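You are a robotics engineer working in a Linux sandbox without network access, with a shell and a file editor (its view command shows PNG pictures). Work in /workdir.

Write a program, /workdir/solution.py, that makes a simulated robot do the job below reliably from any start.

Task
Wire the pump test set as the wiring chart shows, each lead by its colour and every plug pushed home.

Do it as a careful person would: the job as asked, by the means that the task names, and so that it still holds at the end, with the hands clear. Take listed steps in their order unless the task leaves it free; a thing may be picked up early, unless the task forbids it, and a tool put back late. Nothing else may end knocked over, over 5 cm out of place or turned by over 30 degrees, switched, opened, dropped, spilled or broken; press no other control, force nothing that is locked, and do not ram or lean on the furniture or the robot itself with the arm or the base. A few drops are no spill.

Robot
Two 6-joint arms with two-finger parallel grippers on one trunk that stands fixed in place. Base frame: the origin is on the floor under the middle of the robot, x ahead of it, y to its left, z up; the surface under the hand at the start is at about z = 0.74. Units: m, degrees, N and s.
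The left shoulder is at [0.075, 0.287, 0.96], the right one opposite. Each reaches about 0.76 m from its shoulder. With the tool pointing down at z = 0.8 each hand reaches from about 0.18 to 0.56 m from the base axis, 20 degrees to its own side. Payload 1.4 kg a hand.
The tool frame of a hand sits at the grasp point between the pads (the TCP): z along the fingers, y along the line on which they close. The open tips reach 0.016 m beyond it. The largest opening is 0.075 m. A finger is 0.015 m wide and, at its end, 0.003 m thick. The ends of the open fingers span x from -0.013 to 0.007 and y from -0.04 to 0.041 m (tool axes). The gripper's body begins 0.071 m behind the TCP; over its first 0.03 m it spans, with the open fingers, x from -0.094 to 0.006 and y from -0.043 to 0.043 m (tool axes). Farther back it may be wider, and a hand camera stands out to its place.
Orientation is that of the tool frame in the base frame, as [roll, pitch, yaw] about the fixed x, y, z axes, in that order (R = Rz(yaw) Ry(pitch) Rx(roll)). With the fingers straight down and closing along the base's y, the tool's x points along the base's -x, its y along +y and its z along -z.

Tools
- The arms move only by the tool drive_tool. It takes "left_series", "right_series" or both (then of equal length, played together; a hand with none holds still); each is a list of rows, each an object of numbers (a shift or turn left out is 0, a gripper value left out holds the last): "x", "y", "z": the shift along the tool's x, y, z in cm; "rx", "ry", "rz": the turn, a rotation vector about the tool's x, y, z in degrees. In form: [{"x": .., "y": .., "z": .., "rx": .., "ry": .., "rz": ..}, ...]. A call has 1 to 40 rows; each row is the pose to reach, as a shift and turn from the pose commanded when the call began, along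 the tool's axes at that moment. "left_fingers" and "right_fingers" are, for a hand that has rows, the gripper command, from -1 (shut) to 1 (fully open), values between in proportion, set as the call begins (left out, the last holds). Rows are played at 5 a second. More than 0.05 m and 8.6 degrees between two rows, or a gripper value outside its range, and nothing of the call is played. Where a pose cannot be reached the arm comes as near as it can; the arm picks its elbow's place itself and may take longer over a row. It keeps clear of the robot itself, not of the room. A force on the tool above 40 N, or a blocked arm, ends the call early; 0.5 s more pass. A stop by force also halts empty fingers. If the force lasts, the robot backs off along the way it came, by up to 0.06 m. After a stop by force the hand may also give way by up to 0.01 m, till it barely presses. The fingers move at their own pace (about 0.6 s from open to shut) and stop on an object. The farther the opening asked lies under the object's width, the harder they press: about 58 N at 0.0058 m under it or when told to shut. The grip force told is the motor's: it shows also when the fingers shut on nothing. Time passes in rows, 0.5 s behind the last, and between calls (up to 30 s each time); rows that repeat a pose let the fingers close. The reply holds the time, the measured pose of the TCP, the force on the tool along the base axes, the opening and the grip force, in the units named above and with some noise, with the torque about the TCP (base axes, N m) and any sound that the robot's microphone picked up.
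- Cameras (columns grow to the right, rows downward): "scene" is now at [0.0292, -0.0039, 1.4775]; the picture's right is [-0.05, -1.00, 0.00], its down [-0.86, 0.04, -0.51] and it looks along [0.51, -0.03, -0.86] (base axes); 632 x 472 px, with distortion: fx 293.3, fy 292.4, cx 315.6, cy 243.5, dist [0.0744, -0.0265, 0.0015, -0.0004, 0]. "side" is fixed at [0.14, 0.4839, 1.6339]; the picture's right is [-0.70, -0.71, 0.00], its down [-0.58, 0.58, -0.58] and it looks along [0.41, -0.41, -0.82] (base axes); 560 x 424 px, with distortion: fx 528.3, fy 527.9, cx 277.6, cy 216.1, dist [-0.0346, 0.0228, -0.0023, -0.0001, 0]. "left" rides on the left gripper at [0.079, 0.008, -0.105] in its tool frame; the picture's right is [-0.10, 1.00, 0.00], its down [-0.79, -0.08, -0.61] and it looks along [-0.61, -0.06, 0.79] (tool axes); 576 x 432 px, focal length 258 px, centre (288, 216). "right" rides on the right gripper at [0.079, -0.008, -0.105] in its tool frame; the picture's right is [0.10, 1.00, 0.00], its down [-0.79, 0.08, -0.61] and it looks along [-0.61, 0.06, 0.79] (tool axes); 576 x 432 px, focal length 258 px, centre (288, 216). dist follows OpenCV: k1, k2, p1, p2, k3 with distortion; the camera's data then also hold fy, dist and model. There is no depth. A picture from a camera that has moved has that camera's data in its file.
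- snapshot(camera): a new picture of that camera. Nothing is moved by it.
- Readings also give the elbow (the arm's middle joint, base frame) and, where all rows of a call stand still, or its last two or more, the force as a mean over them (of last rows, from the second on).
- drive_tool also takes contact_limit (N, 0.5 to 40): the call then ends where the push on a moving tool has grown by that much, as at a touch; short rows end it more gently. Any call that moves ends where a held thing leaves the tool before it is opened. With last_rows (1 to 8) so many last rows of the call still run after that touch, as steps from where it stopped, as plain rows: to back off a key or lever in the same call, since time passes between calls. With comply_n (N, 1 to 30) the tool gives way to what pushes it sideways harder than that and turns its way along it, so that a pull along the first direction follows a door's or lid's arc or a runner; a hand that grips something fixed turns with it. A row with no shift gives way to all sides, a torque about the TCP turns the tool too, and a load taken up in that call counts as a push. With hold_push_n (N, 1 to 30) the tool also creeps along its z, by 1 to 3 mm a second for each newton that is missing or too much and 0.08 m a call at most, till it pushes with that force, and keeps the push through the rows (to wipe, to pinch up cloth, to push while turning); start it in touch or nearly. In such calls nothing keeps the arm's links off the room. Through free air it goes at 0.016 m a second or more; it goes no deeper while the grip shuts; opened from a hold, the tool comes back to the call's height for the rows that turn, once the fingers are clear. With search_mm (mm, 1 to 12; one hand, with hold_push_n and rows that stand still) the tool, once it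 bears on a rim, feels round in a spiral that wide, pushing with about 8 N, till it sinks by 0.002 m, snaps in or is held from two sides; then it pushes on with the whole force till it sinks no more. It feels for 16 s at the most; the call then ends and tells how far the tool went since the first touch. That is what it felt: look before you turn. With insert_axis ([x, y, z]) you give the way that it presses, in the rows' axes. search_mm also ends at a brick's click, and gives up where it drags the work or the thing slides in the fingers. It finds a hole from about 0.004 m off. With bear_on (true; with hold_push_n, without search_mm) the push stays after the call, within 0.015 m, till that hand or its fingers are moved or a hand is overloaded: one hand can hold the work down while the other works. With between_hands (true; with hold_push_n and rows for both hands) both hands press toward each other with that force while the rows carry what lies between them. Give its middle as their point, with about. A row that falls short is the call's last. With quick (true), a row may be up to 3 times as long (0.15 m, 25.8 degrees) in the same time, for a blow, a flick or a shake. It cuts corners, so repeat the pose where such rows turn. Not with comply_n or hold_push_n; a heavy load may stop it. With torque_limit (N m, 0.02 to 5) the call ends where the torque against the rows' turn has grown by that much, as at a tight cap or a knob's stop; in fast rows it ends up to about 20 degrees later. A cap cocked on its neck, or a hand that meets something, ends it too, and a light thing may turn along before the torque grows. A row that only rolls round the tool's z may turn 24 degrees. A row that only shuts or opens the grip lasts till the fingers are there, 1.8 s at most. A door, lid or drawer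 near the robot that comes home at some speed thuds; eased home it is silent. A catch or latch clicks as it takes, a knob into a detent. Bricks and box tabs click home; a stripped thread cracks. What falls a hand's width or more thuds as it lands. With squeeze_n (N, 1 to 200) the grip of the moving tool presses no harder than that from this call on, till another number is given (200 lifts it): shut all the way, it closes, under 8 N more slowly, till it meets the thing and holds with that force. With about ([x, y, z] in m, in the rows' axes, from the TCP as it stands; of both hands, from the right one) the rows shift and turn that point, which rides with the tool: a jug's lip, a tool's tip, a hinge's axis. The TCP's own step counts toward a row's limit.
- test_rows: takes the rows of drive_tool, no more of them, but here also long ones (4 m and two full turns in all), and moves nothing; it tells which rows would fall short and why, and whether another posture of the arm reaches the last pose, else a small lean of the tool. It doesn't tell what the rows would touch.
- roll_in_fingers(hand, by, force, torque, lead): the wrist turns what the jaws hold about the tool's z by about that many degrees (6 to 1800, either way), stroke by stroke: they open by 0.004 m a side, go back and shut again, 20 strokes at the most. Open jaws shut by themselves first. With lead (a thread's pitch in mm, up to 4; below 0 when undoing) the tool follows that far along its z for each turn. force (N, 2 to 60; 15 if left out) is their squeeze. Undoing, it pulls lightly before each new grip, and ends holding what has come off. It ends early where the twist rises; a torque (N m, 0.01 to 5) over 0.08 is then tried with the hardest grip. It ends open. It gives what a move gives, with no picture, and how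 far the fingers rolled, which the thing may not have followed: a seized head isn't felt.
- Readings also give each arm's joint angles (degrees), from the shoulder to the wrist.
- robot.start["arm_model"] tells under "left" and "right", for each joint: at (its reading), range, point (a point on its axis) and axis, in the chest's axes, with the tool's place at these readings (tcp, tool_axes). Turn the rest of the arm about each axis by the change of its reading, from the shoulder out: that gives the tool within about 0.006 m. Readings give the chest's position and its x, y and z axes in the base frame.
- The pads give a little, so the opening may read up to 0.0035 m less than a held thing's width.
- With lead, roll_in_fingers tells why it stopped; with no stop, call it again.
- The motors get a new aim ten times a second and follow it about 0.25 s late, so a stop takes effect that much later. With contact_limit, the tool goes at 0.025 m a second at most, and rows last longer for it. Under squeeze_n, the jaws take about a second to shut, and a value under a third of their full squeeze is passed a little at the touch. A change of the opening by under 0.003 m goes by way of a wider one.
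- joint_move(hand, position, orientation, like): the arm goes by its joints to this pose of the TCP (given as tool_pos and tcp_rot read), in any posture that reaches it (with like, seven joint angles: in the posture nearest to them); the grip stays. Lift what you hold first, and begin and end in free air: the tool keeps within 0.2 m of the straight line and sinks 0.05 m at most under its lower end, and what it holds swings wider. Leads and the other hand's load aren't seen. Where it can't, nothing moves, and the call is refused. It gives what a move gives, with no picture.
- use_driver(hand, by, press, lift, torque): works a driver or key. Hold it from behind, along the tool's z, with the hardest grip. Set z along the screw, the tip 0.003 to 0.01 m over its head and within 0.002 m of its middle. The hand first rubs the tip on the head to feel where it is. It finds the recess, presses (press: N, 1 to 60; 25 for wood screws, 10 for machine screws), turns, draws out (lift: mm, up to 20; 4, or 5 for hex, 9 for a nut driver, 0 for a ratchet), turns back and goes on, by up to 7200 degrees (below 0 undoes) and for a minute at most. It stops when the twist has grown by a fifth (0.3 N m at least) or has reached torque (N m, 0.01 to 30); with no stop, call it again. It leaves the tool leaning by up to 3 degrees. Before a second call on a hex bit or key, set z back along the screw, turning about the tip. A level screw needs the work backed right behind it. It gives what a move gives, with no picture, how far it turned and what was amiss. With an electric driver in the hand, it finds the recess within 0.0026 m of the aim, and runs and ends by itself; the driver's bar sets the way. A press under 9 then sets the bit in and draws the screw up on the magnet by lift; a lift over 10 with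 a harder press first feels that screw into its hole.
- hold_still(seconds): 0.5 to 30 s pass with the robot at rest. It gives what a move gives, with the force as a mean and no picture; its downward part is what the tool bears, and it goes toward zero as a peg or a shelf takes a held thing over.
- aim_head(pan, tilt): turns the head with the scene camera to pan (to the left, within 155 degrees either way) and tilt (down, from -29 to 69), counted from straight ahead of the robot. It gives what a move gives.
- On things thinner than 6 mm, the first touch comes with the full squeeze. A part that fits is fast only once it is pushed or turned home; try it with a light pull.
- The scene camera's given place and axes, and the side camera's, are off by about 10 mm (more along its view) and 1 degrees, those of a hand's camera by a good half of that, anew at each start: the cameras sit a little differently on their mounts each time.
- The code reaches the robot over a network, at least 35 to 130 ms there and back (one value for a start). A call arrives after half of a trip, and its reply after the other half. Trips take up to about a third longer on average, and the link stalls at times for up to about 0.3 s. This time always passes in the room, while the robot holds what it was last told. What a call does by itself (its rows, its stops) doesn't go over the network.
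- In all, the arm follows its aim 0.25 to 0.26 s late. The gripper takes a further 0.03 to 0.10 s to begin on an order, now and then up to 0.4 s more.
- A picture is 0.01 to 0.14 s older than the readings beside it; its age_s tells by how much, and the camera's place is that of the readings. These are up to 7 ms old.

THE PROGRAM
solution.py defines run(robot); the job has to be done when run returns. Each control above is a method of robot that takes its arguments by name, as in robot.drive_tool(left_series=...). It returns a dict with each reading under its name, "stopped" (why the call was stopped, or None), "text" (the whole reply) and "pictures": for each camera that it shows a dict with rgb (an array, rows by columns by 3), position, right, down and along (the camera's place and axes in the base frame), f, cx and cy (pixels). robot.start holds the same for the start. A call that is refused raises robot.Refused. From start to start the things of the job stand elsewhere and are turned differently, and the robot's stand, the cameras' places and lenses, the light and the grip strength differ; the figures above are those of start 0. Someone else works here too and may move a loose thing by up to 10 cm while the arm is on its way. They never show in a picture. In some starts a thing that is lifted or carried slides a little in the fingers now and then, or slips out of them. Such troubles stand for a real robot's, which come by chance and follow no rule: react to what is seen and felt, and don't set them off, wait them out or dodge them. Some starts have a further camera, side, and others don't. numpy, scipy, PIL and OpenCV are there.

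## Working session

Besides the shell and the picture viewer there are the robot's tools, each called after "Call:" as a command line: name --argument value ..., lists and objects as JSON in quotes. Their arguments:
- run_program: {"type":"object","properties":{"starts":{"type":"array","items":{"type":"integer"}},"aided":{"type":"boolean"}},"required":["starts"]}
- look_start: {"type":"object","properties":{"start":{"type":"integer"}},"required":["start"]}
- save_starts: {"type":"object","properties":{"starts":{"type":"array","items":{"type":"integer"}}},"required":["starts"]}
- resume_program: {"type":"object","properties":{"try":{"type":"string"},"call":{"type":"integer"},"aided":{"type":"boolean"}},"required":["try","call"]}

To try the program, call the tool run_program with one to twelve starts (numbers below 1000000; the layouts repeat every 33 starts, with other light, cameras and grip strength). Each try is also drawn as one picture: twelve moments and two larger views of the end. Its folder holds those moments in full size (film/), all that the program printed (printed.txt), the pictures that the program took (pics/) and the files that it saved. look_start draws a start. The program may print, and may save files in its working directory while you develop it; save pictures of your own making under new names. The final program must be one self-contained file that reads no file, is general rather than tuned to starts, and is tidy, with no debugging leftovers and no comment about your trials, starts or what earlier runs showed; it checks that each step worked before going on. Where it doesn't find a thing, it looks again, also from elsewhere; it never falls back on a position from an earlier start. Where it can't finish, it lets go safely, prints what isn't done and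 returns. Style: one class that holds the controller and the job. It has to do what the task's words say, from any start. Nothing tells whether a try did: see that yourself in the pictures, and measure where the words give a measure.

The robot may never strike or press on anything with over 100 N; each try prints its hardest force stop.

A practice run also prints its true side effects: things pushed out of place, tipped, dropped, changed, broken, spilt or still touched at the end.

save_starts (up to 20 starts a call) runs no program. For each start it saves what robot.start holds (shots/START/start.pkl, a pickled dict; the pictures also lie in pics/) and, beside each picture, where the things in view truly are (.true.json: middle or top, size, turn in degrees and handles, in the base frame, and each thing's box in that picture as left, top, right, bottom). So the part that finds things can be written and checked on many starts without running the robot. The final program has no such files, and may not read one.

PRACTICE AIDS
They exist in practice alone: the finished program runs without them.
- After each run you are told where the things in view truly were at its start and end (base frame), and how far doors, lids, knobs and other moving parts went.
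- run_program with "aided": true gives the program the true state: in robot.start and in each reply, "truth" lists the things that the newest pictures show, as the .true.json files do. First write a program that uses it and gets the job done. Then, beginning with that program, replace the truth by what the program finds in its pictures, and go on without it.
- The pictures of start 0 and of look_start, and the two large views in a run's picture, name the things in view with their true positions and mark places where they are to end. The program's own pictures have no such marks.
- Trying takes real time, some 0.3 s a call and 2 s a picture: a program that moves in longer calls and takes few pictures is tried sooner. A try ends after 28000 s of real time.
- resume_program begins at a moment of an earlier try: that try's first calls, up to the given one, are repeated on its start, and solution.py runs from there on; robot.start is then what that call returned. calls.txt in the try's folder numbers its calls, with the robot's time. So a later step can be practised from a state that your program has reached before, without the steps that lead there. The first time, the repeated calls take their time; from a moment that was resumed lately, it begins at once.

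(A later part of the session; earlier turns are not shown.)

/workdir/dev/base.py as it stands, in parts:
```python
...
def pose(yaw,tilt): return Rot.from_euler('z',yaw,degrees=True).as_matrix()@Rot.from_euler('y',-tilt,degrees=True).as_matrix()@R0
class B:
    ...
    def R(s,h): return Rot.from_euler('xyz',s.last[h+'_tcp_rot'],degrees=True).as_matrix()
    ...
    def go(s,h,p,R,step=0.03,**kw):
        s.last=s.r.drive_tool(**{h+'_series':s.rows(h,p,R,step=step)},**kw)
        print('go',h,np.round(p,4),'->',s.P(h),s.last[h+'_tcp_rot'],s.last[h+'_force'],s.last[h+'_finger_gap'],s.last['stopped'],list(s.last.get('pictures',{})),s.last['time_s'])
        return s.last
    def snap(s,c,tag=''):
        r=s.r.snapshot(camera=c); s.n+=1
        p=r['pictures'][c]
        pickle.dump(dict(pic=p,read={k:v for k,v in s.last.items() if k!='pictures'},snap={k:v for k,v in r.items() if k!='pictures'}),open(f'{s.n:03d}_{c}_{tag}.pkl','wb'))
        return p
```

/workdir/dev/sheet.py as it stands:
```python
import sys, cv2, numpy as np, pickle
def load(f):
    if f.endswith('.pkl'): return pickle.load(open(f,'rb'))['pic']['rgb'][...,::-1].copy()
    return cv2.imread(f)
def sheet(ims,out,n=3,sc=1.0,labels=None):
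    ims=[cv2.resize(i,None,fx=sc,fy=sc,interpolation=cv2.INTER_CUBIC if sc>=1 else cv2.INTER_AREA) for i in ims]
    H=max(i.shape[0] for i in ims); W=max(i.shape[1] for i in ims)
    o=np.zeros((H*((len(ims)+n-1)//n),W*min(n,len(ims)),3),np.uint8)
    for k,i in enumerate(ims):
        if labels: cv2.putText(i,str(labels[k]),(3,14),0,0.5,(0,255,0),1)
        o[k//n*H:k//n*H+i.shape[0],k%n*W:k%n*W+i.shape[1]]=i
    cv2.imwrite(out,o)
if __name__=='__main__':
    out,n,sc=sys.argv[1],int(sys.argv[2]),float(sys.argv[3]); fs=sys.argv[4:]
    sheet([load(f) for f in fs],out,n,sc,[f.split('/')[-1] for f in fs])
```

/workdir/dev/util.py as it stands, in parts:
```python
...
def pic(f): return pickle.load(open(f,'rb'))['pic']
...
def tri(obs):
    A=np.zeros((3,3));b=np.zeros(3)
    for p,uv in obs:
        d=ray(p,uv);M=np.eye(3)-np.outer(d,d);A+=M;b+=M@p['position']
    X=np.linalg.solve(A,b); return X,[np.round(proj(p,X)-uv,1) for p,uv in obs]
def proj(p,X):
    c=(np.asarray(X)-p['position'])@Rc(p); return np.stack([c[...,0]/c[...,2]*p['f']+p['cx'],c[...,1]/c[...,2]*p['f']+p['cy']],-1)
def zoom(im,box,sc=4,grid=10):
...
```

View /workdir/v/a.png

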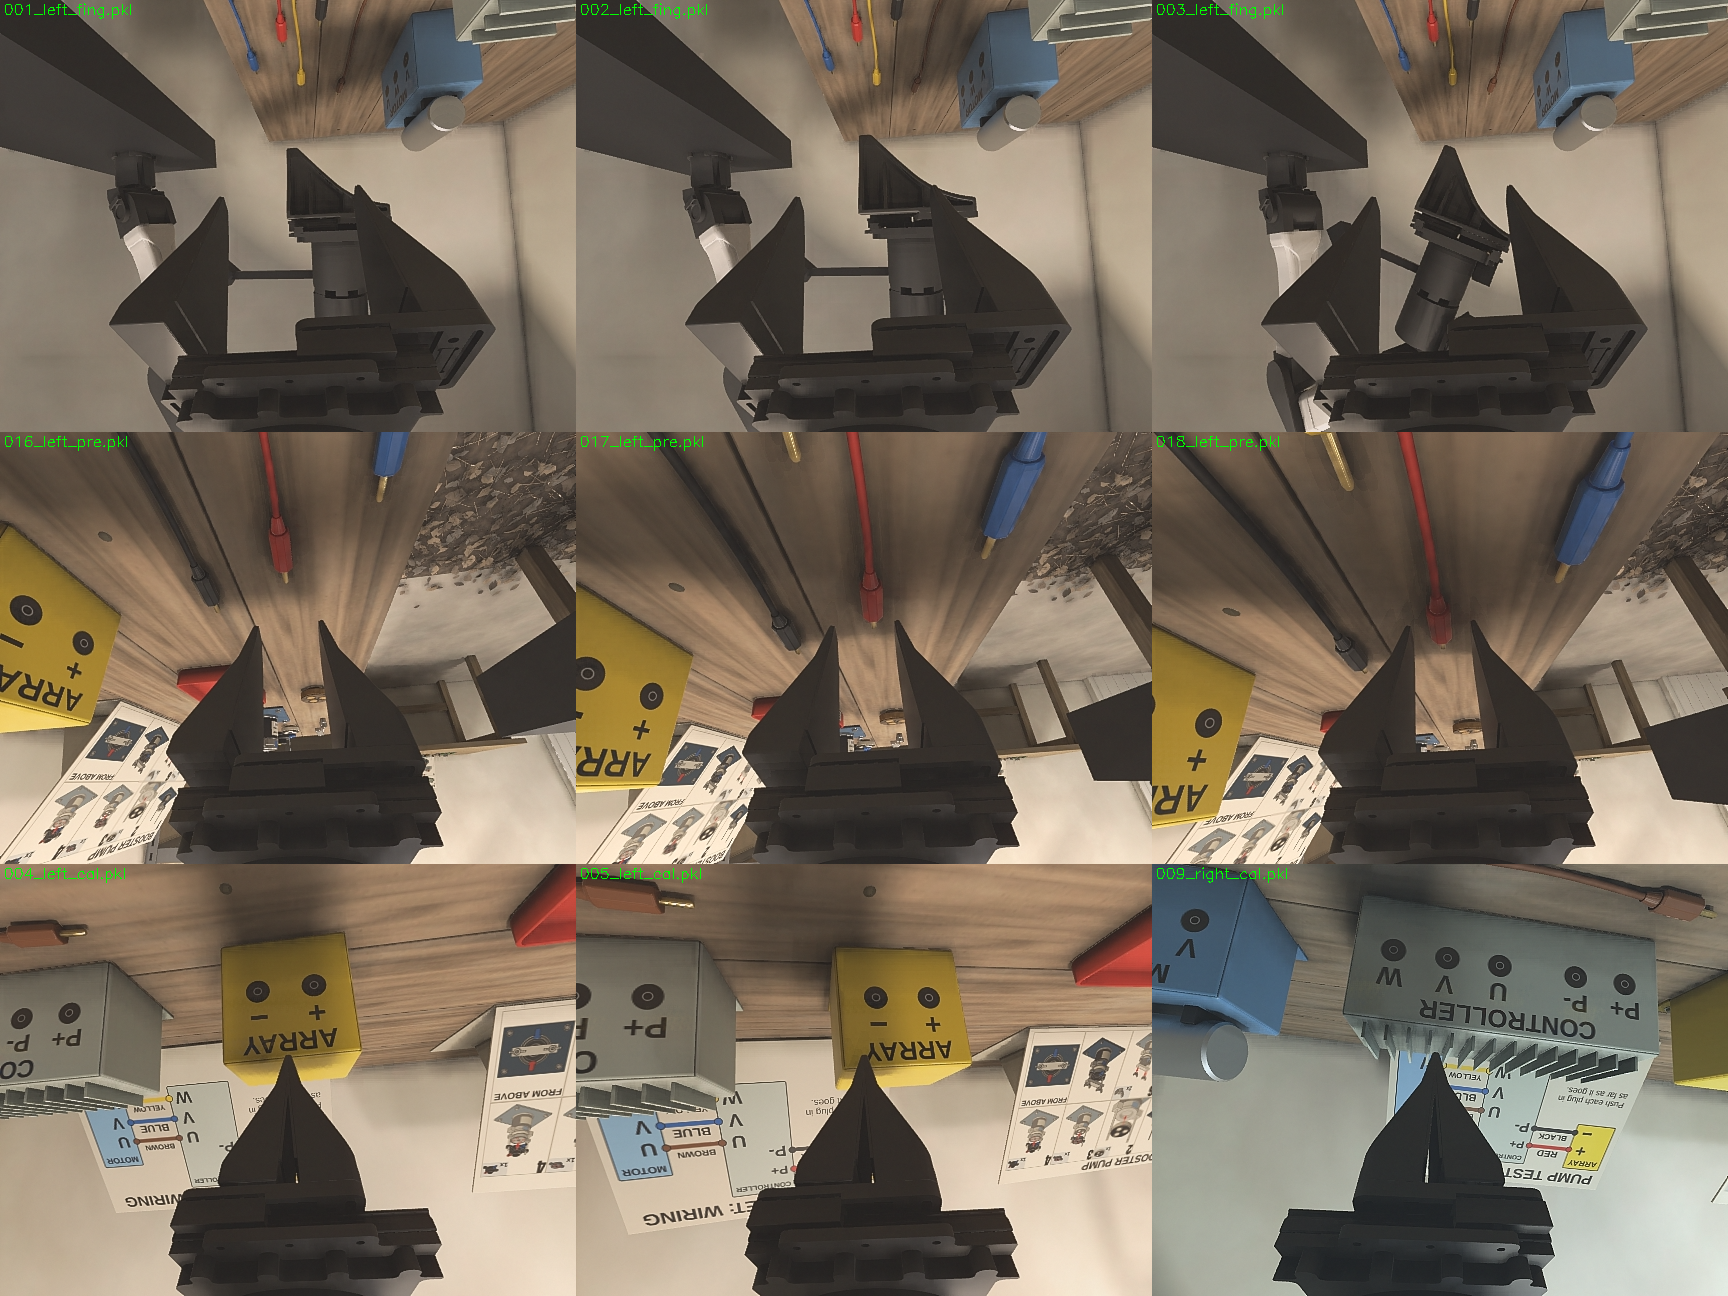

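```bash
cd /workdir; python3 - <<'E'
import sys; sys.path.insert(0,'dev')
from util import *
from sheet import sheet
ims=[]
for f,gap in (('002',0.0375),('003',0.0075)):
    D=pickle.load(open(f'runs/006_start0/{f}_left_fing.pkl','rb')); p=D['pic']; r=D['read']
    T=np.array(r['right_tool_pos']); R=Rot.from_euler('xyz',r['right_tcp_rot'],degrees=True).as_matrix()
    res=0.00025
    xs=np.arange(0.10,-0.12,-res); zs=np.arange(-0.16,0.04,res)
    Pt=T+xs[None,:,None]*R[:,0]+zs[:,None,None]*R[:,2]+(gap+0.004)*R[:,1]
    uv=proj(p,Pt).astype(np.float32)
    im=cv2.remap(p['rgb'][...,::-1],uv[...,0],uv[...,1],cv2.INTER_CUBIC)
    im=(255*(im/255.)**0.5).astype(np.uint8)
    for x in np.arange(-0.12,0.1,0.01): cv2.line(im,(int((0.1-x)/res),0),(int((0.1-x)/res),800),(0,255,0) if abs(x)<1e-6 else (200,200,120),1)
    for z in np.arange(-0.16,0.04,0.01): cv2.line(im,(0,int((z+.16)/res)),(900,int((z+.16)/res)),(0,255,0) if abs(z)<1e-6 else (200,200,120),1)
    ims.append(im)
sheet(ims,'v/a.png',2)
E
```

```text
(no output)
```

View /workdir/v/a.png

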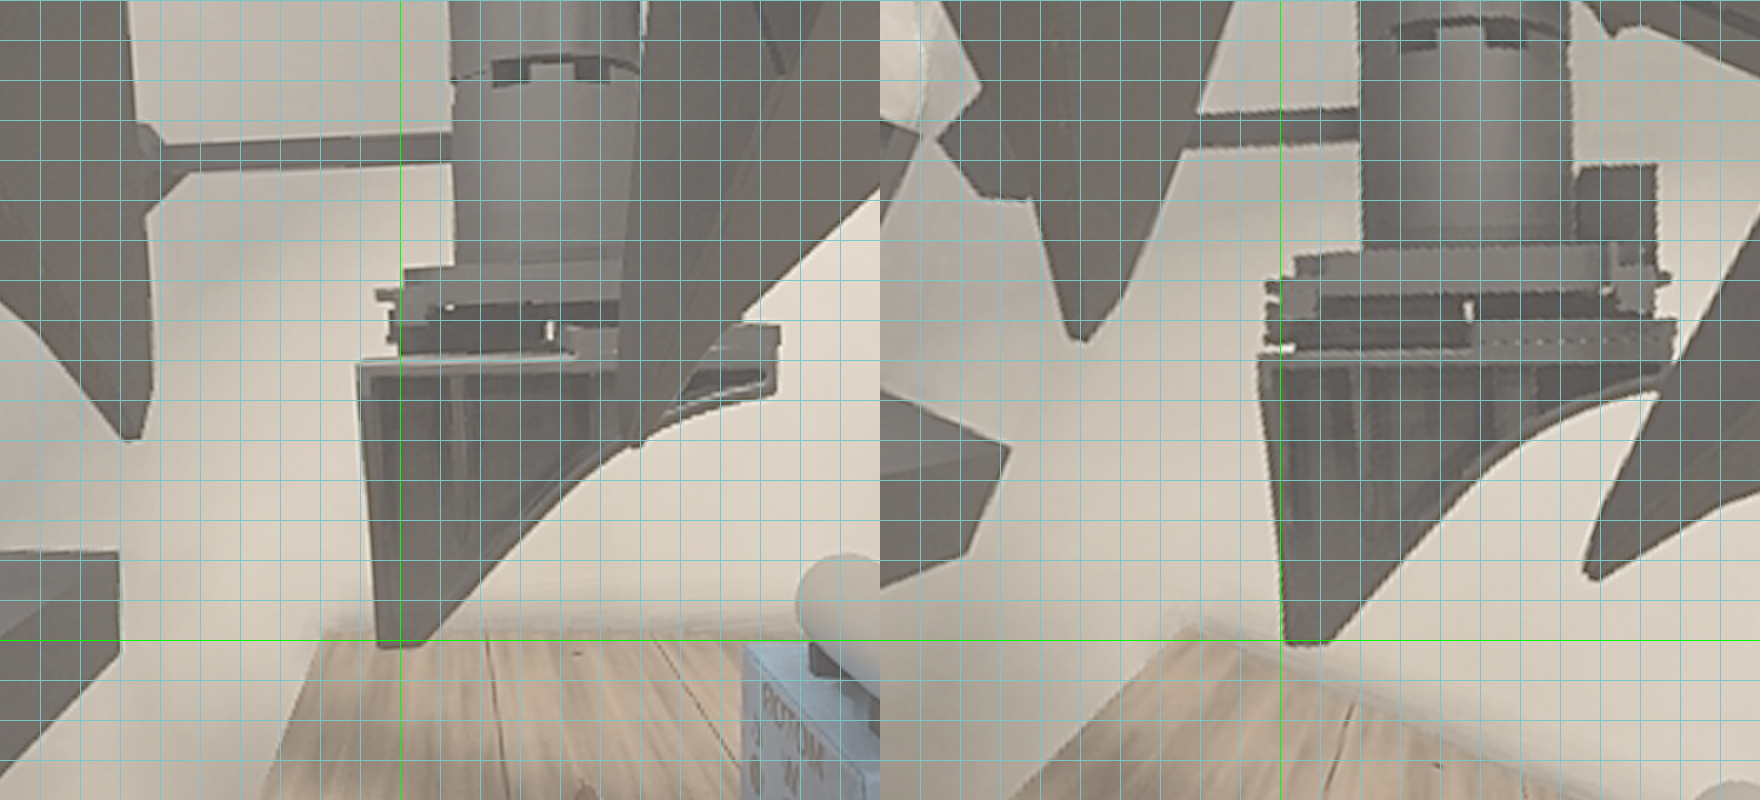

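View /workdir/v/a.png

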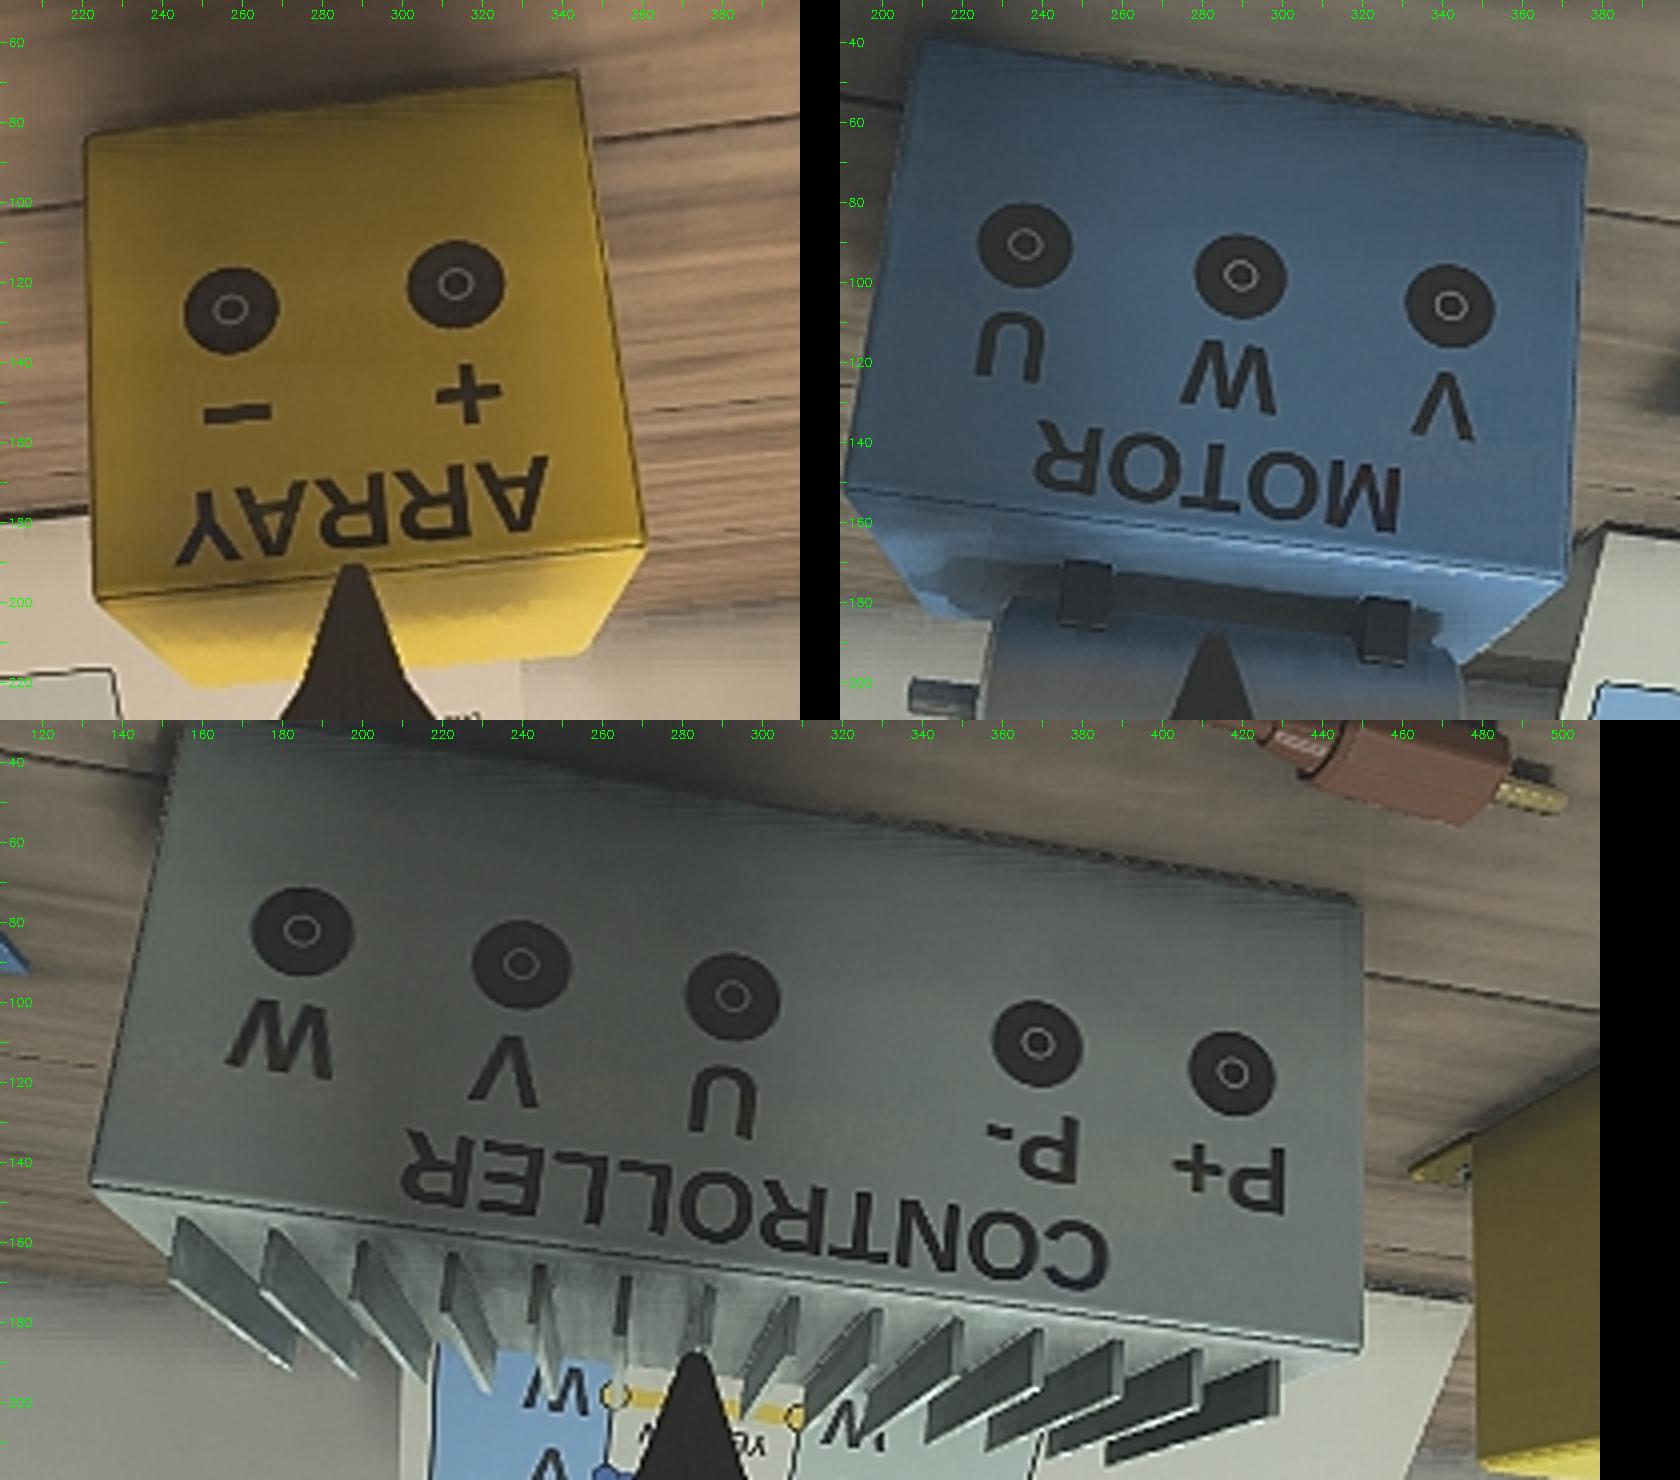

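```bash
cd /workdir; cat > dev/m1.py <<'E'
import sys; sys.path.insert(0,'dev')
from util import *
from sheet import sheet
from scipy.optimize import least_squares
import glob
F={int(f.split('/')[-1][:3]):f for f in glob.glob('runs/006_start0/*.pkl')}
# corners: BL, BR, TL, TR as seen from the front (left = +y)
D={'A':(4,[(343.5,68),(221,83.5),(361,185.5),(223.5,198.5)],[(313.1,120.2),(257,126.5)],[-.02,.02]),
'M':(12,[(376,65),(210,39.5),(370.5,174.5),(191,152)],[(342,105.5),(289.5,98),(235.7,90.2)],[-.04,0,.04]),
'C':(10,[(450,76),None,(450,187),(132,145.5)],[(417.5,117.5),(368.8,110),(292.5,98.3),(239.5,90.3),(184.8,81.8)],[-.09,-.05,.01,.05,.09])}
ims=[]
for k,(i,c,s,us) in D.items():
    p=pic(F[i]); Rb=np.array([[0,-1,0],[0,0,1],[-1,0,0.]]).T
    def cam(x,P):
        R=Rot.from_rotvec(x[:3]).as_matrix()@Rb; return proj(p,x[3:6]+np.c_[P,np.zeros(len(P))]@R.T)
    def f(x):
        W,H,h=x[6:9]
        P=np.array([(-W/2,-h),(W/2,-h),(-W/2,H-h),(W/2,H-h)]+[(u,0) for u in us]); o=c+s
        ok=[j for j in range(len(o)) if o[j] is not None]
        return (cam(x,P[ok])-np.array([o[j] for j in ok])).ravel()
    r=least_squares(f,np.r_[0,0,0,0.52,p['position'][1],0.78,.1,.09,.04]); print(k,np.degrees(r.x[:3]),r.x[3:],np.abs(r.fun).max())
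    res=0.000125
    U,V=np.meshgrid(np.arange(-.11,.11,res),np.arange(0.052,-0.012,-res))
    uv=cam(r.x,np.c_[U.ravel(),V.ravel()]).reshape(*U.shape,2).astype(np.float32)
    im=cv2.remap(p['rgb'][...,::-1],uv[...,0],uv[...,1],cv2.INTER_CUBIC); im=np.clip(im*1.5,0,255).astype(np.uint8)
    for x in range(-110,110,5):
        X=int((x/1000+.11)/res); cv2.line(im,(X,0),(X,600),(255,255,255) if x%10==0 else (160,160,160),1)
        if x%10==0: cv2.putText(im,str(x),(X+2,505),0,0.45,(0,0,255),1)
    for y in range(-10,52,5):
        Y=int((0.052-y/1000)/res); cv2.line(im,(0,Y),(1800,Y),(255,255,255) if y%10==0 else (160,160,160),1); cv2.putText(im,str(y),(2,Y-2),0,0.45,(0,0,255),1)
    ims.append(im)
sheet(ims,'v/a.png',1)
E
python3 dev/m1.py
```

```text
A [-0.8403 -1.6943  0.8389] [0.5127 0.268  0.7932 0.0917 0.0908 0.0396] 0.3486826872746178
M [ 2.0602  1.4689 -0.8049] [ 0.5058 -0.2614  0.7855  0.129   0.09    0.0385] 0.2054150042105789
C [ 2.144   1.2554 -1.1182] [0.5135 0.0115 0.7829 0.2345 0.0949 0.0413] 0.11758249289148637
```

View /workdir/v/a.png

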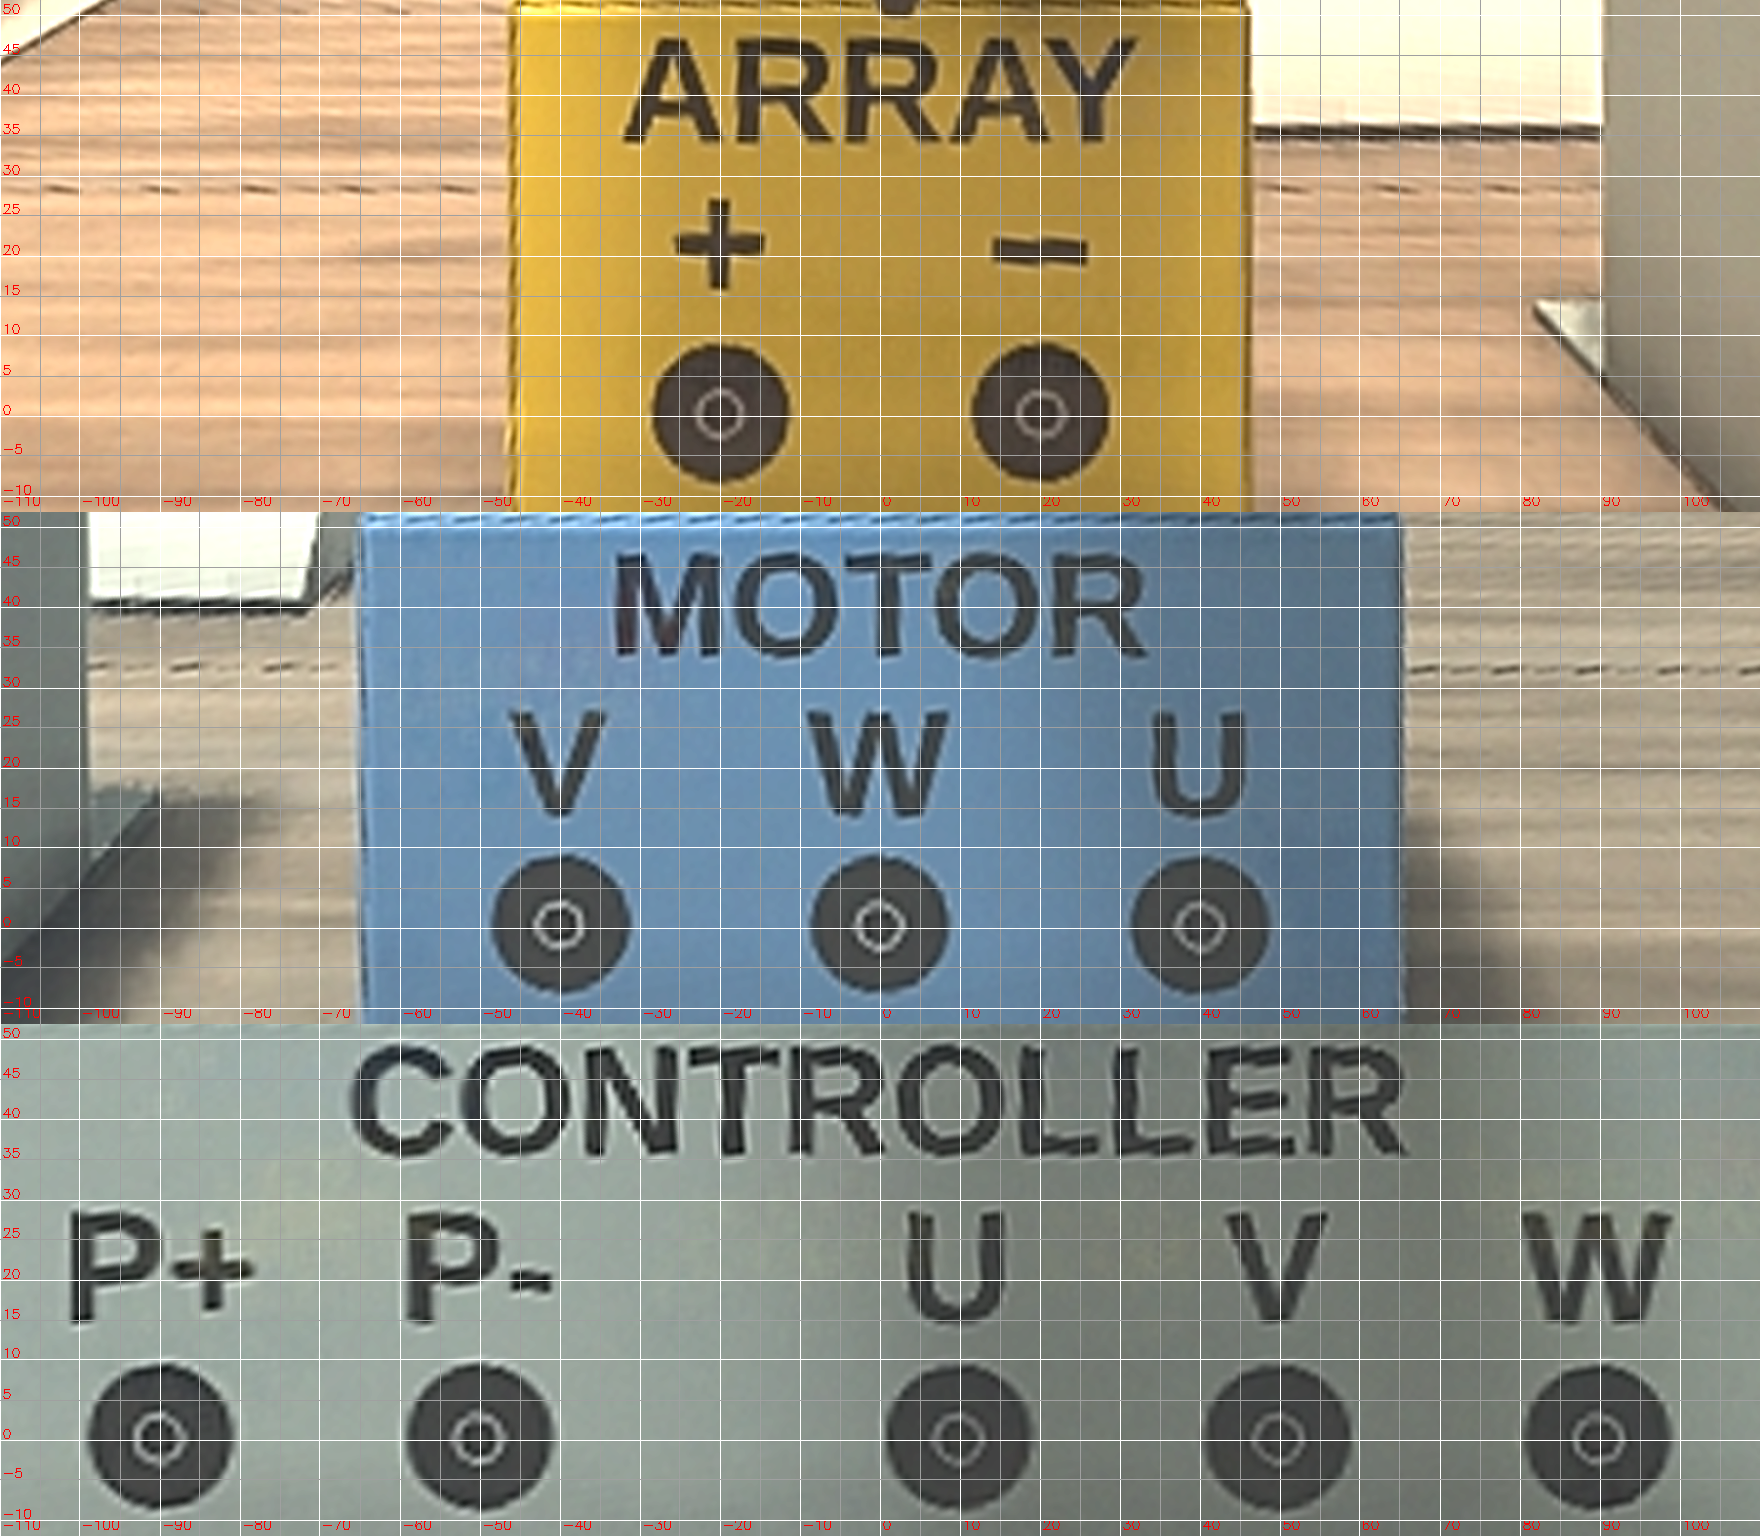

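```bash
cd /workdir; cat >> dev/base.py <<'E'
    def rel(s,h,d,n=1,hold=0,**kw):
        d=s.R(h).T@np.array(d,float)*100
        rows=[dict(x=float(d[0]*(k+1)/n),y=float(d[1]*(k+1)/n),z=float(d[2]*(k+1)/n)) for k in range(n)]
        s.last=s.r.drive_tool(**{h+'_series':rows+[rows[-1]]*hold},**kw)
        s.show(h,'rel'); return s.last
    def show(s,h,tag=''):
        L=s.last
        extra=[l for l in L['text'].split('\n') if not l.startswith(('time_s','left_','right_','chest','head','left joints','right joints','truth'))]
        print(tag,h,L[h+'_tool_pos'],L[h+'_tcp_rot'],'F',L[h+'_force'],'gap',L[h+'_finger_gap'],L[h+'_finger_force'],L['stopped'],L['time_s'],extra)
    def truth(s,name):
        r=s.r.snapshot(camera='scene')
        print([ (t['centre'],t['yaw'],t['tilt']) for t in r['truth'] if t['name']==name+' plug'])
E
cat dev/base.py > solution.py; cat >> solution.py <<'E'
def run(robot):
    b=B(robot)
    b.go('right',[0.25,-0.4,1.0],pose(0,0))
    b.go('left',[0.356,0.258,0.86],pose(90,35),left_fingers=-0.1); b.snap('left','pre')
    b.go('left',[0.356,0.258,0.80],pose(90,35)); b.snap('left','pre')
    b.go('left',[0.356,0.255,0.775],pose(90,35)); b.snap('left','pre')
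    for k in range(7):
        b.rel('left',[0,0,-0.005],1,2)
        if k in (2,4,6): b.snap('left','down')
    b.rel('left',[0,0,0.03],1,0)
    b.rel('left',[0,0,-0.04],10,0,contact_limit=5)
    b.snap('left','touch')
    b.rel('left',[0,0,0],1,0,left_fingers=-1)
    b.snap('left','shut')
    b.rel('left',[0,0,0.05],2,0)
    b.snap('left','up'); b.truth('red')
    b.go('left',[0.45,0.287,0.80],pose(0,35)); b.snap('left','front'); b.snap('side'); b.truth('red')
E
```

```text
(no output)
```

Call:
run_program --starts '[0]' --aided true

```text
start 0: the program ran to its end; ended at 24 s after 29 calls; force stops 0; side effects: ts red lead a is still touched; picture: runs/007_start0/film.png
truly, at the start (base frame, m): blue patch lead middle [0.295, -0.019, 0.743]; blue plug middle [0.296, 0.209, 0.746], turned 0.0 degrees; blue plug middle [0.295, -0.247, 0.746], turned 0.0 degrees; red patch lead middle [0.35, 0.039, 0.743]; red plug middle [0.356, 0.267, 0.746], turned -1.0 degrees; red plug middle [0.344, -0.189, 0.746], turned -1.0 degrees; yellow patch lead middle [0.371, -0.074, 0.743]; yellow plug middle [0.375, 0.153, 0.746], turned -1.0 degrees; yellow plug middle [0.367, -0.302, 0.746], turned -1.0 degrees; black patch lead middle [0.407, 0.067, 0.743]; black plug middle [0.42, 0.295, 0.746], turned -3.0 degrees; black plug middle [0.394, -0.16, 0.746], turned -3.0 degrees; brown patch lead middle [0.457, -0.117, 0.743]; brown plug middle [0.475, 0.11, 0.746], turned -4.0 degrees; brown plug middle [0.439, -0.344, 0.746], turned -4.0 degrees
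truly, at the end (base frame, m): blue patch lead middle [0.295, -0.019, 0.743]; blue plug middle [0.296, 0.209, 0.746], turned 0.0 degrees; blue plug middle [0.295, -0.247, 0.746], turned 0.0 degrees; red patch lead middle [0.341, 0.141, 0.756]; red plug middle [0.455, 0.285, 0.787], turned -95.0 degrees; red plug middle [0.336, -0.079, 0.746], turned 5.0 degrees; yellow patch lead middle [0.371, -0.074, 0.743]; yellow plug middle [0.375, 0.153, 0.746], turned -1.0 degrees; yellow plug middle [0.367, -0.302, 0.746], turned -1.0 degrees; black patch lead middle [0.407, 0.067, 0.743]; black plug middle [0.42, 0.295, 0.746], turned -3.0 degrees; black plug middle [0.394, -0.16, 0.746], turned -3.0 degrees; brown patch lead middle [0.457, -0.117, 0.743]; brown plug middle [0.475, 0.11, 0.746], turned -4.0 degrees; brown plug middle [0.439, -0.344, 0.746], turned -4.0 degrees; scrap tray middle [0.475, 0.51, 0.752], turned -90.0 degrees
go right [ 0.25 -0.4   1.  ] -> [ 0.2477 -0.3994  1.0017] [-179.5, -0.5, 179.9] [0.0, 0.3, 0.2] 0.0752 None [] 2.4
go left [0.356 0.258 0.86 ] -> [0.3548 0.2569 0.8614] [-179.7, 34.8, -90.0] [0.4, -1.1, 0.2] 0.0334 None [] 5.7
go left [0.356 0.258 0.8  ] -> [0.359  0.2568 0.8005] [-179.8, 35.1, -89.9] [-1.0, -0.3, 0.8] 0.0334 None [] 6.9
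go left [0.356 0.255 0.775] -> [0.3575 0.2579 0.7733] [179.8, 35.1, -90.0] [-1.3, 1.4, 1.3] 0.0334 None [] 7.8
rel left [0.3569, 0.2576, 0.7692] [179.9, 35.1, -90.1] F [0.1, 0.3, 0.8] gap 0.0334 0.0 None 9.0 []
rel left [0.3559, 0.2576, 0.7638] [179.8, 35.1, -90.2] F [-0.9, -0.2, 0.4] gap 0.0334 0.0 None 10.1 []
rel left [0.3566, 0.2579, 0.7594] [179.9, 35.1, -90.0] F [0.2, -0.4, 0.7] gap 0.0334 0.0 None 11.3 []
rel left [0.3563, 0.258, 0.7568] [-180.0, 35.1, -90.0] F [-0.8, 0.3, 3.2] gap 0.0333 0.0 None 12.5 []
rel left [0.3568, 0.2578, 0.7562] [-179.8, 35.1, -89.9] F [-1.9, -0.4, 7.1] gap 0.0333 0.0 None 13.6 []
rel left [0.3572, 0.2579, 0.7557] [-179.8, 35.4, -90.1] F [-3.9, -0.5, 10.2] gap 0.0332 0.1 None 14.8 []
rel left [0.3574, 0.2579, 0.7555] [-179.7, 35.7, -90.3] F [-4.6, -0.7, 13.9] gap 0.033 0.0 None 16.0 []
rel left [0.3519, 0.2586, 0.7653] [178.9, 35.7, -91.0] F [3.8, -1.2, -2.5] gap 0.0332 0.0 None 16.8 []
rel left [0.3559, 0.2579, 0.7569] [180.0, 35.5, -90.3] F [-0.4, -0.8, 0.9] gap 0.0332 0.1 stopped in row 6 (left hand): the force on the tool changed by as much as was asked; the commanded pose now lies on the row's line, as far along as the tool got 18.5 ["stopped in row 6 (left hand): the force on the tool changed by as much as was asked; the commanded pose now lies on the row's line, as far along as the tool got"]
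rel left [0.3557, 0.258, 0.7571] [179.7, 35.2, -90.2] F [-0.4, -1.0, 0.2] gap 0.0121 58.3 None 19.5 []
rel left [0.3541, 0.2588, 0.8069] [179.1, 35.3, -90.4] F [1.4, -1.4, -2.0] gap 0.0117 58.1 None 20.5 []
[([0.355, 0.267, 0.796], -1.0, 90), ([0.344, -0.184, 0.746], -2.0, 90)]
go left [0.45  0.287 0.8  ] -> [0.4483 0.2855 0.8005] [-179.7, 35.3, -179.9] [-2.3, -0.4, 0.6] 0.0117 None [] 23.8
[([0.455, 0.285, 0.787], -95.0, 88), ([0.336, -0.079, 0.746], 5.0, 90)]
```

```bash
cd /workdir; python3 - <<'E'
import sys; sys.path.insert(0,'dev')
from util import *
from sheet import *
import glob
F=sorted(glob.glob('runs/007_start0/*.pkl'))
ims=[zoom(load(F[i]),(220,110,370,260),3) for i in (1,2,4,6,7,8)]
sheet(ims,'v/b.png',3)
sheet([load(F[i]) for i in (1,9,10)],'v/c.png',3)
a=cv2.imread('v/b.png');c=cv2.imread('v/c.png'); o=np.zeros((a.shape[0]+c.shape[0],c.shape[1],3),np.uint8); o[:a.shape[0],:a.shape[1]]=a;o[a.shape[0]:]=c; cv2.imwrite('v/a.png',o)
E
```

```text
(no output)
```

View /workdir/v/a.png

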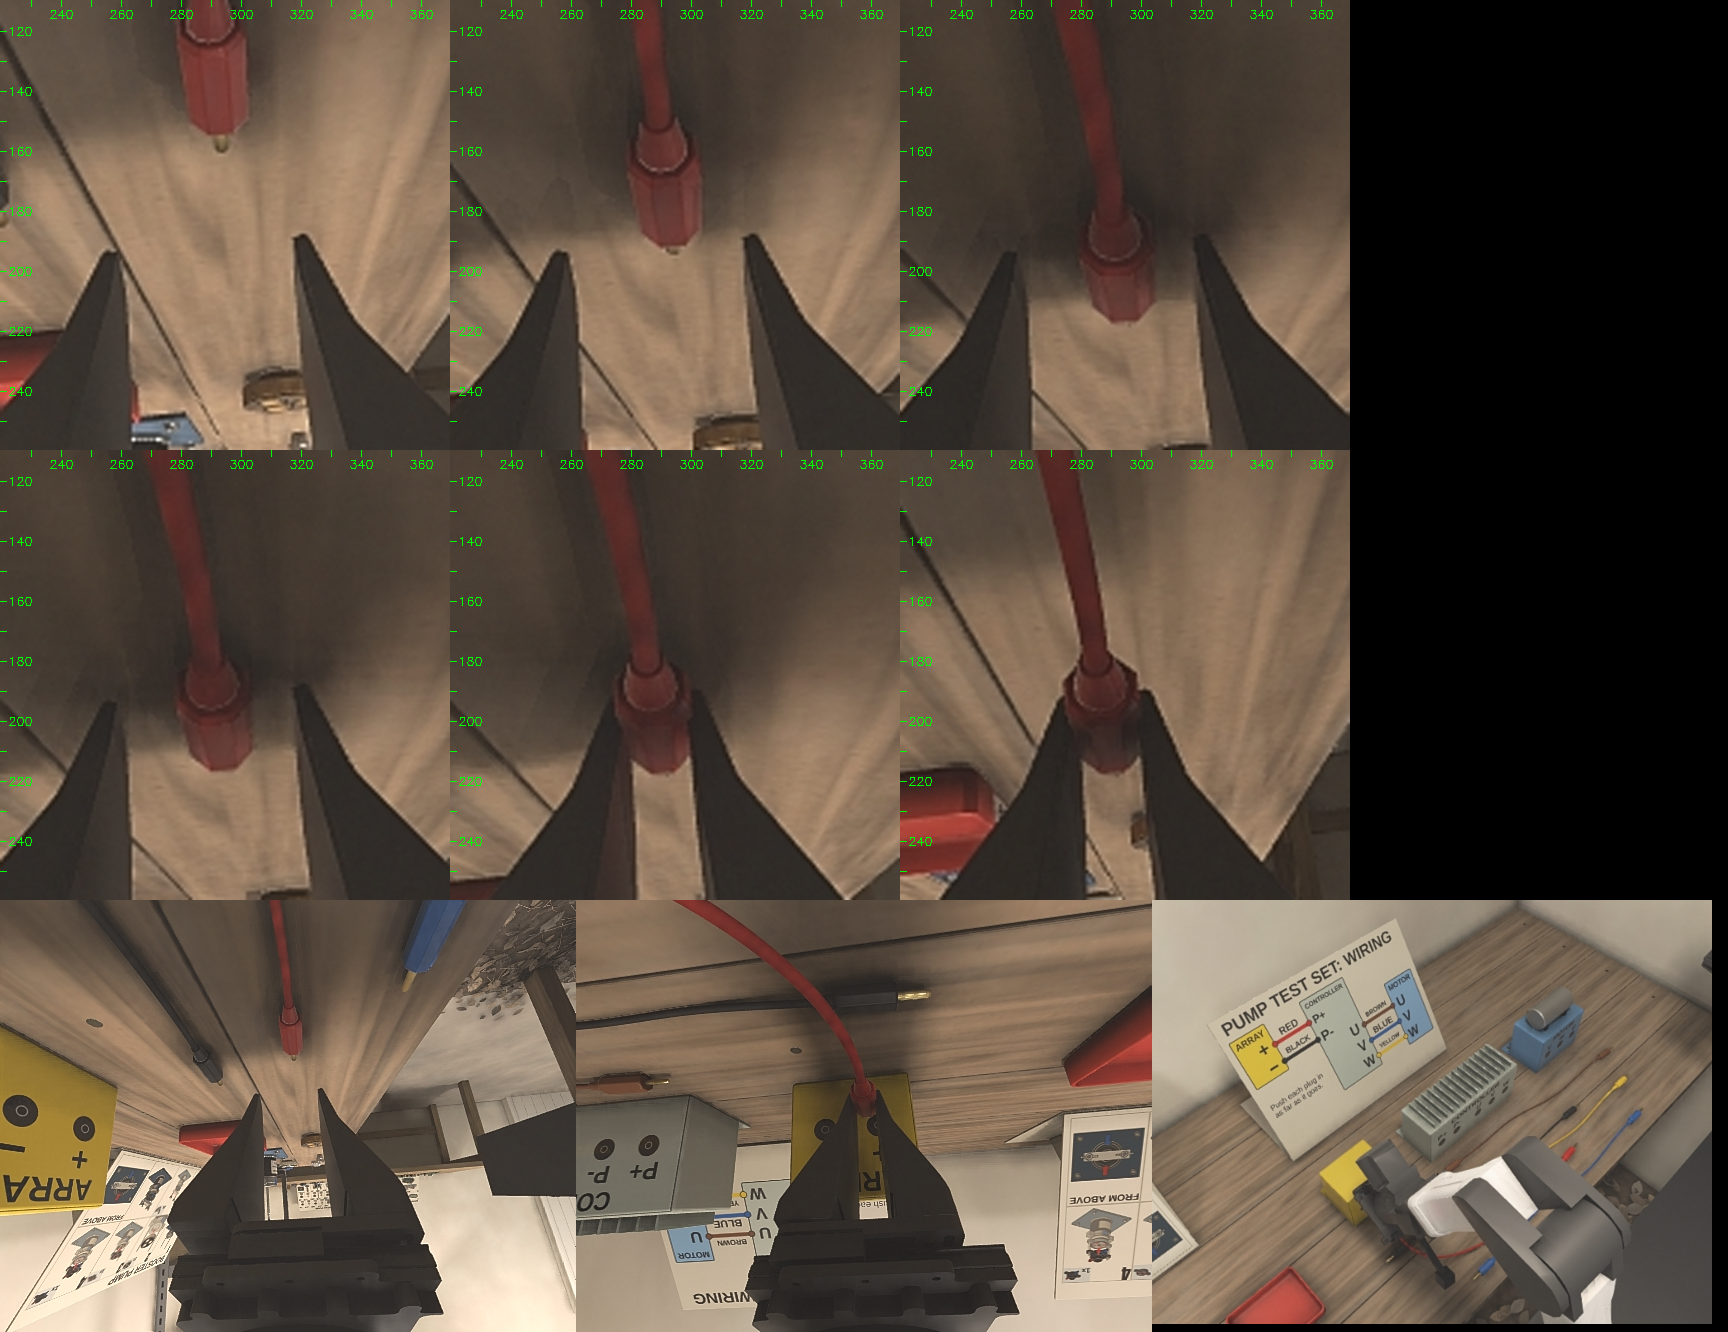

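```bash
cd /workdir; cat > dev/face0.py <<'E'
import sys; sys.path.insert(0,'/workdir/dev')
from util import *
from scipy.ndimage import map_coordinates
def arc(x,y,a,b,t0,t1):
    t=np.radians(np.linspace(t0,t1,16)); return list(zip(x+a*np.cos(t),y+b*np.sin(t)))
def bowl(low,right): return [(2.8,12.95)]+arc(right-3.4,(12.95+low)/2,3.4,(12.95-low)/2,90,-90)+[(2.8,low)]
STEM=[(2.85,-2),(2.85,16)]
GLYPHS={
 'A':(14.8,[[(1.3,-2),(7.4,14.4),(13.5,-2)],[(4,4.7),(11,4.7)]]),
 'C':(14.8,[arc(7.9,7.05,5.6,6.1,30,330)]),
 'E':(13.7,[STEM,[(2.8,12.95),(11.2,12.95)],[(2.8,7.1),(10.6,7.1)],[(2.8,1.15),(11.6,1.15)]]),
 'L':(12.5,[STEM,[(2.8,1.15),(10.7,1.15)]]),
 'M':(17.1,[STEM,[(3.4,15),(8.5,0.2),(13.7,15)],[(14.3,-2),(14.3,16)]]),
 'N':(14.8,[STEM,[(3,14),(11.9,0)],[(12.1,-2),(12.1,16)]]),
 'O':(15.9,[arc(7.95,7.05,5.65,6.1,0,180),arc(7.95,7.05,5.65,6.1,180,360)]),
 'P':(13.7,[STEM,bowl(6.1,11.5)]),
 'R':(14.8,[STEM,bowl(6.5,12.1),[(8.8,6.3),(13.8,-2)]]),
 'T':(12.5,[[(6.25,-2),(6.25,13)],[(1.5,12.95),(11,12.95)]]),
 'U':(14.8,[[(2.7,16)]+arc(7.4,5.2,4.7,4.2,180,360)+[(12.1,16)]]),
 'V':(13.7,[[(1,16),(6.85,0),(12.7,16)]]),
 'W':(19.3,[[(1.1,16),(5.4,-.4),(9.65,14.4),(13.9,-.4),(18.2,16)]]),
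 'Y':(13.7,[[(0.8,16),(6.85,6.2),(12.9,16)],[(6.85,6.2),(6.85,-2)]]),
 '+':(12,[[(2,6.8),(10,6.8)],[(6,2.8),(6,10.8)]]),
 '-':(6.8,[[(2,5.3),(4.8,5.3)]]),
 '_':(12,[[(1,5.6),(11,5.6)]]),
}
BOX={'array':dict(title='ARRAY',w=.0917,us=[-.02,.02],s=1.0),
 'motor':dict(title='MOTOR',w=.129,us=[-.04,0,.04],s=1.0),
 'controller':dict(title='CONTROLLER',w=.2228,us=np.array([-.09,-.05,.01,.05,.09])*.95,s=1.0)}
RES=0.00025
def template(name,labels,UNIT=0.000895,LB=0.0140,TB=0.0338,H=0.051,h=0.039,D=0.0086):
    b=BOX[name]; W=b['w']
    n=(int(round((H+h)/RES)),int(round(W/RES)))
    ink=np.zeros(n,np.uint8)
    def px(P): return np.round(np.c_[(np.array(P)[:,0]+W/2)/RES-.5,(H-np.array(P)[:,1])/RES-.5]*16).astype(np.int32)
    def text(t,u,v):
        x=u-UNIT*sum(GLYPHS[c][0] for c in t)/2; lay=np.zeros(n,np.uint8)
        for c in t:
            cv2.polylines(lay,[px(np.array(s)*UNIT+[x,v]) for s in GLYPHS[c][1]],False,255,9,cv2.LINE_AA,4); x+=UNIT*GLYPHS[c][0]
        r0,r1=int(round((H-v-14.2*UNIT)/RES)),int(round((H-v+.1*UNIT)/RES))
        ink[r0:r1]=np.maximum(ink[r0:r1],lay[r0:r1])
    text(b['title'],0,TB)
    for u,l in zip(b['us'],labels):
        text(l,u,LB); cv2.circle(ink,px([(u,0)])[0],int(D/RES*16),255,-1,cv2.LINE_AA,4)
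    return ink
if __name__=='__main__':
    from sheet import sheet
    sheet([cv2.cvtColor(255-template(n,l),cv2.COLOR_GRAY2BGR) for n,l in (('array',['+','_']),('motor','VWU'),('controller',['P+','P-','U','V','W']))],'/workdir/v/a.png',1)
E
python3 dev/face0.py
cat dev/base.py > solution.py; cat >> solution.py <<'E'
def run(robot):
    b=B(robot)
    b.go('left',[0.46,0.287,0.84],pose(4,35)); b.snap('left','hover'); b.truth('red')
    b.go('left',[0.465,0.287,0.82],pose(4,35)); b.snap('left','hover'); b.truth('red')
    b.go('left',[0.468,0.287,0.7925],pose(4,35)); b.snap('left','front'); b.truth('red')
    b.rel('left',[0.03,0,0],10,0,contact_limit=5); b.snap('left','touch'); b.truth('red')
E
```

```text
(no output)
```

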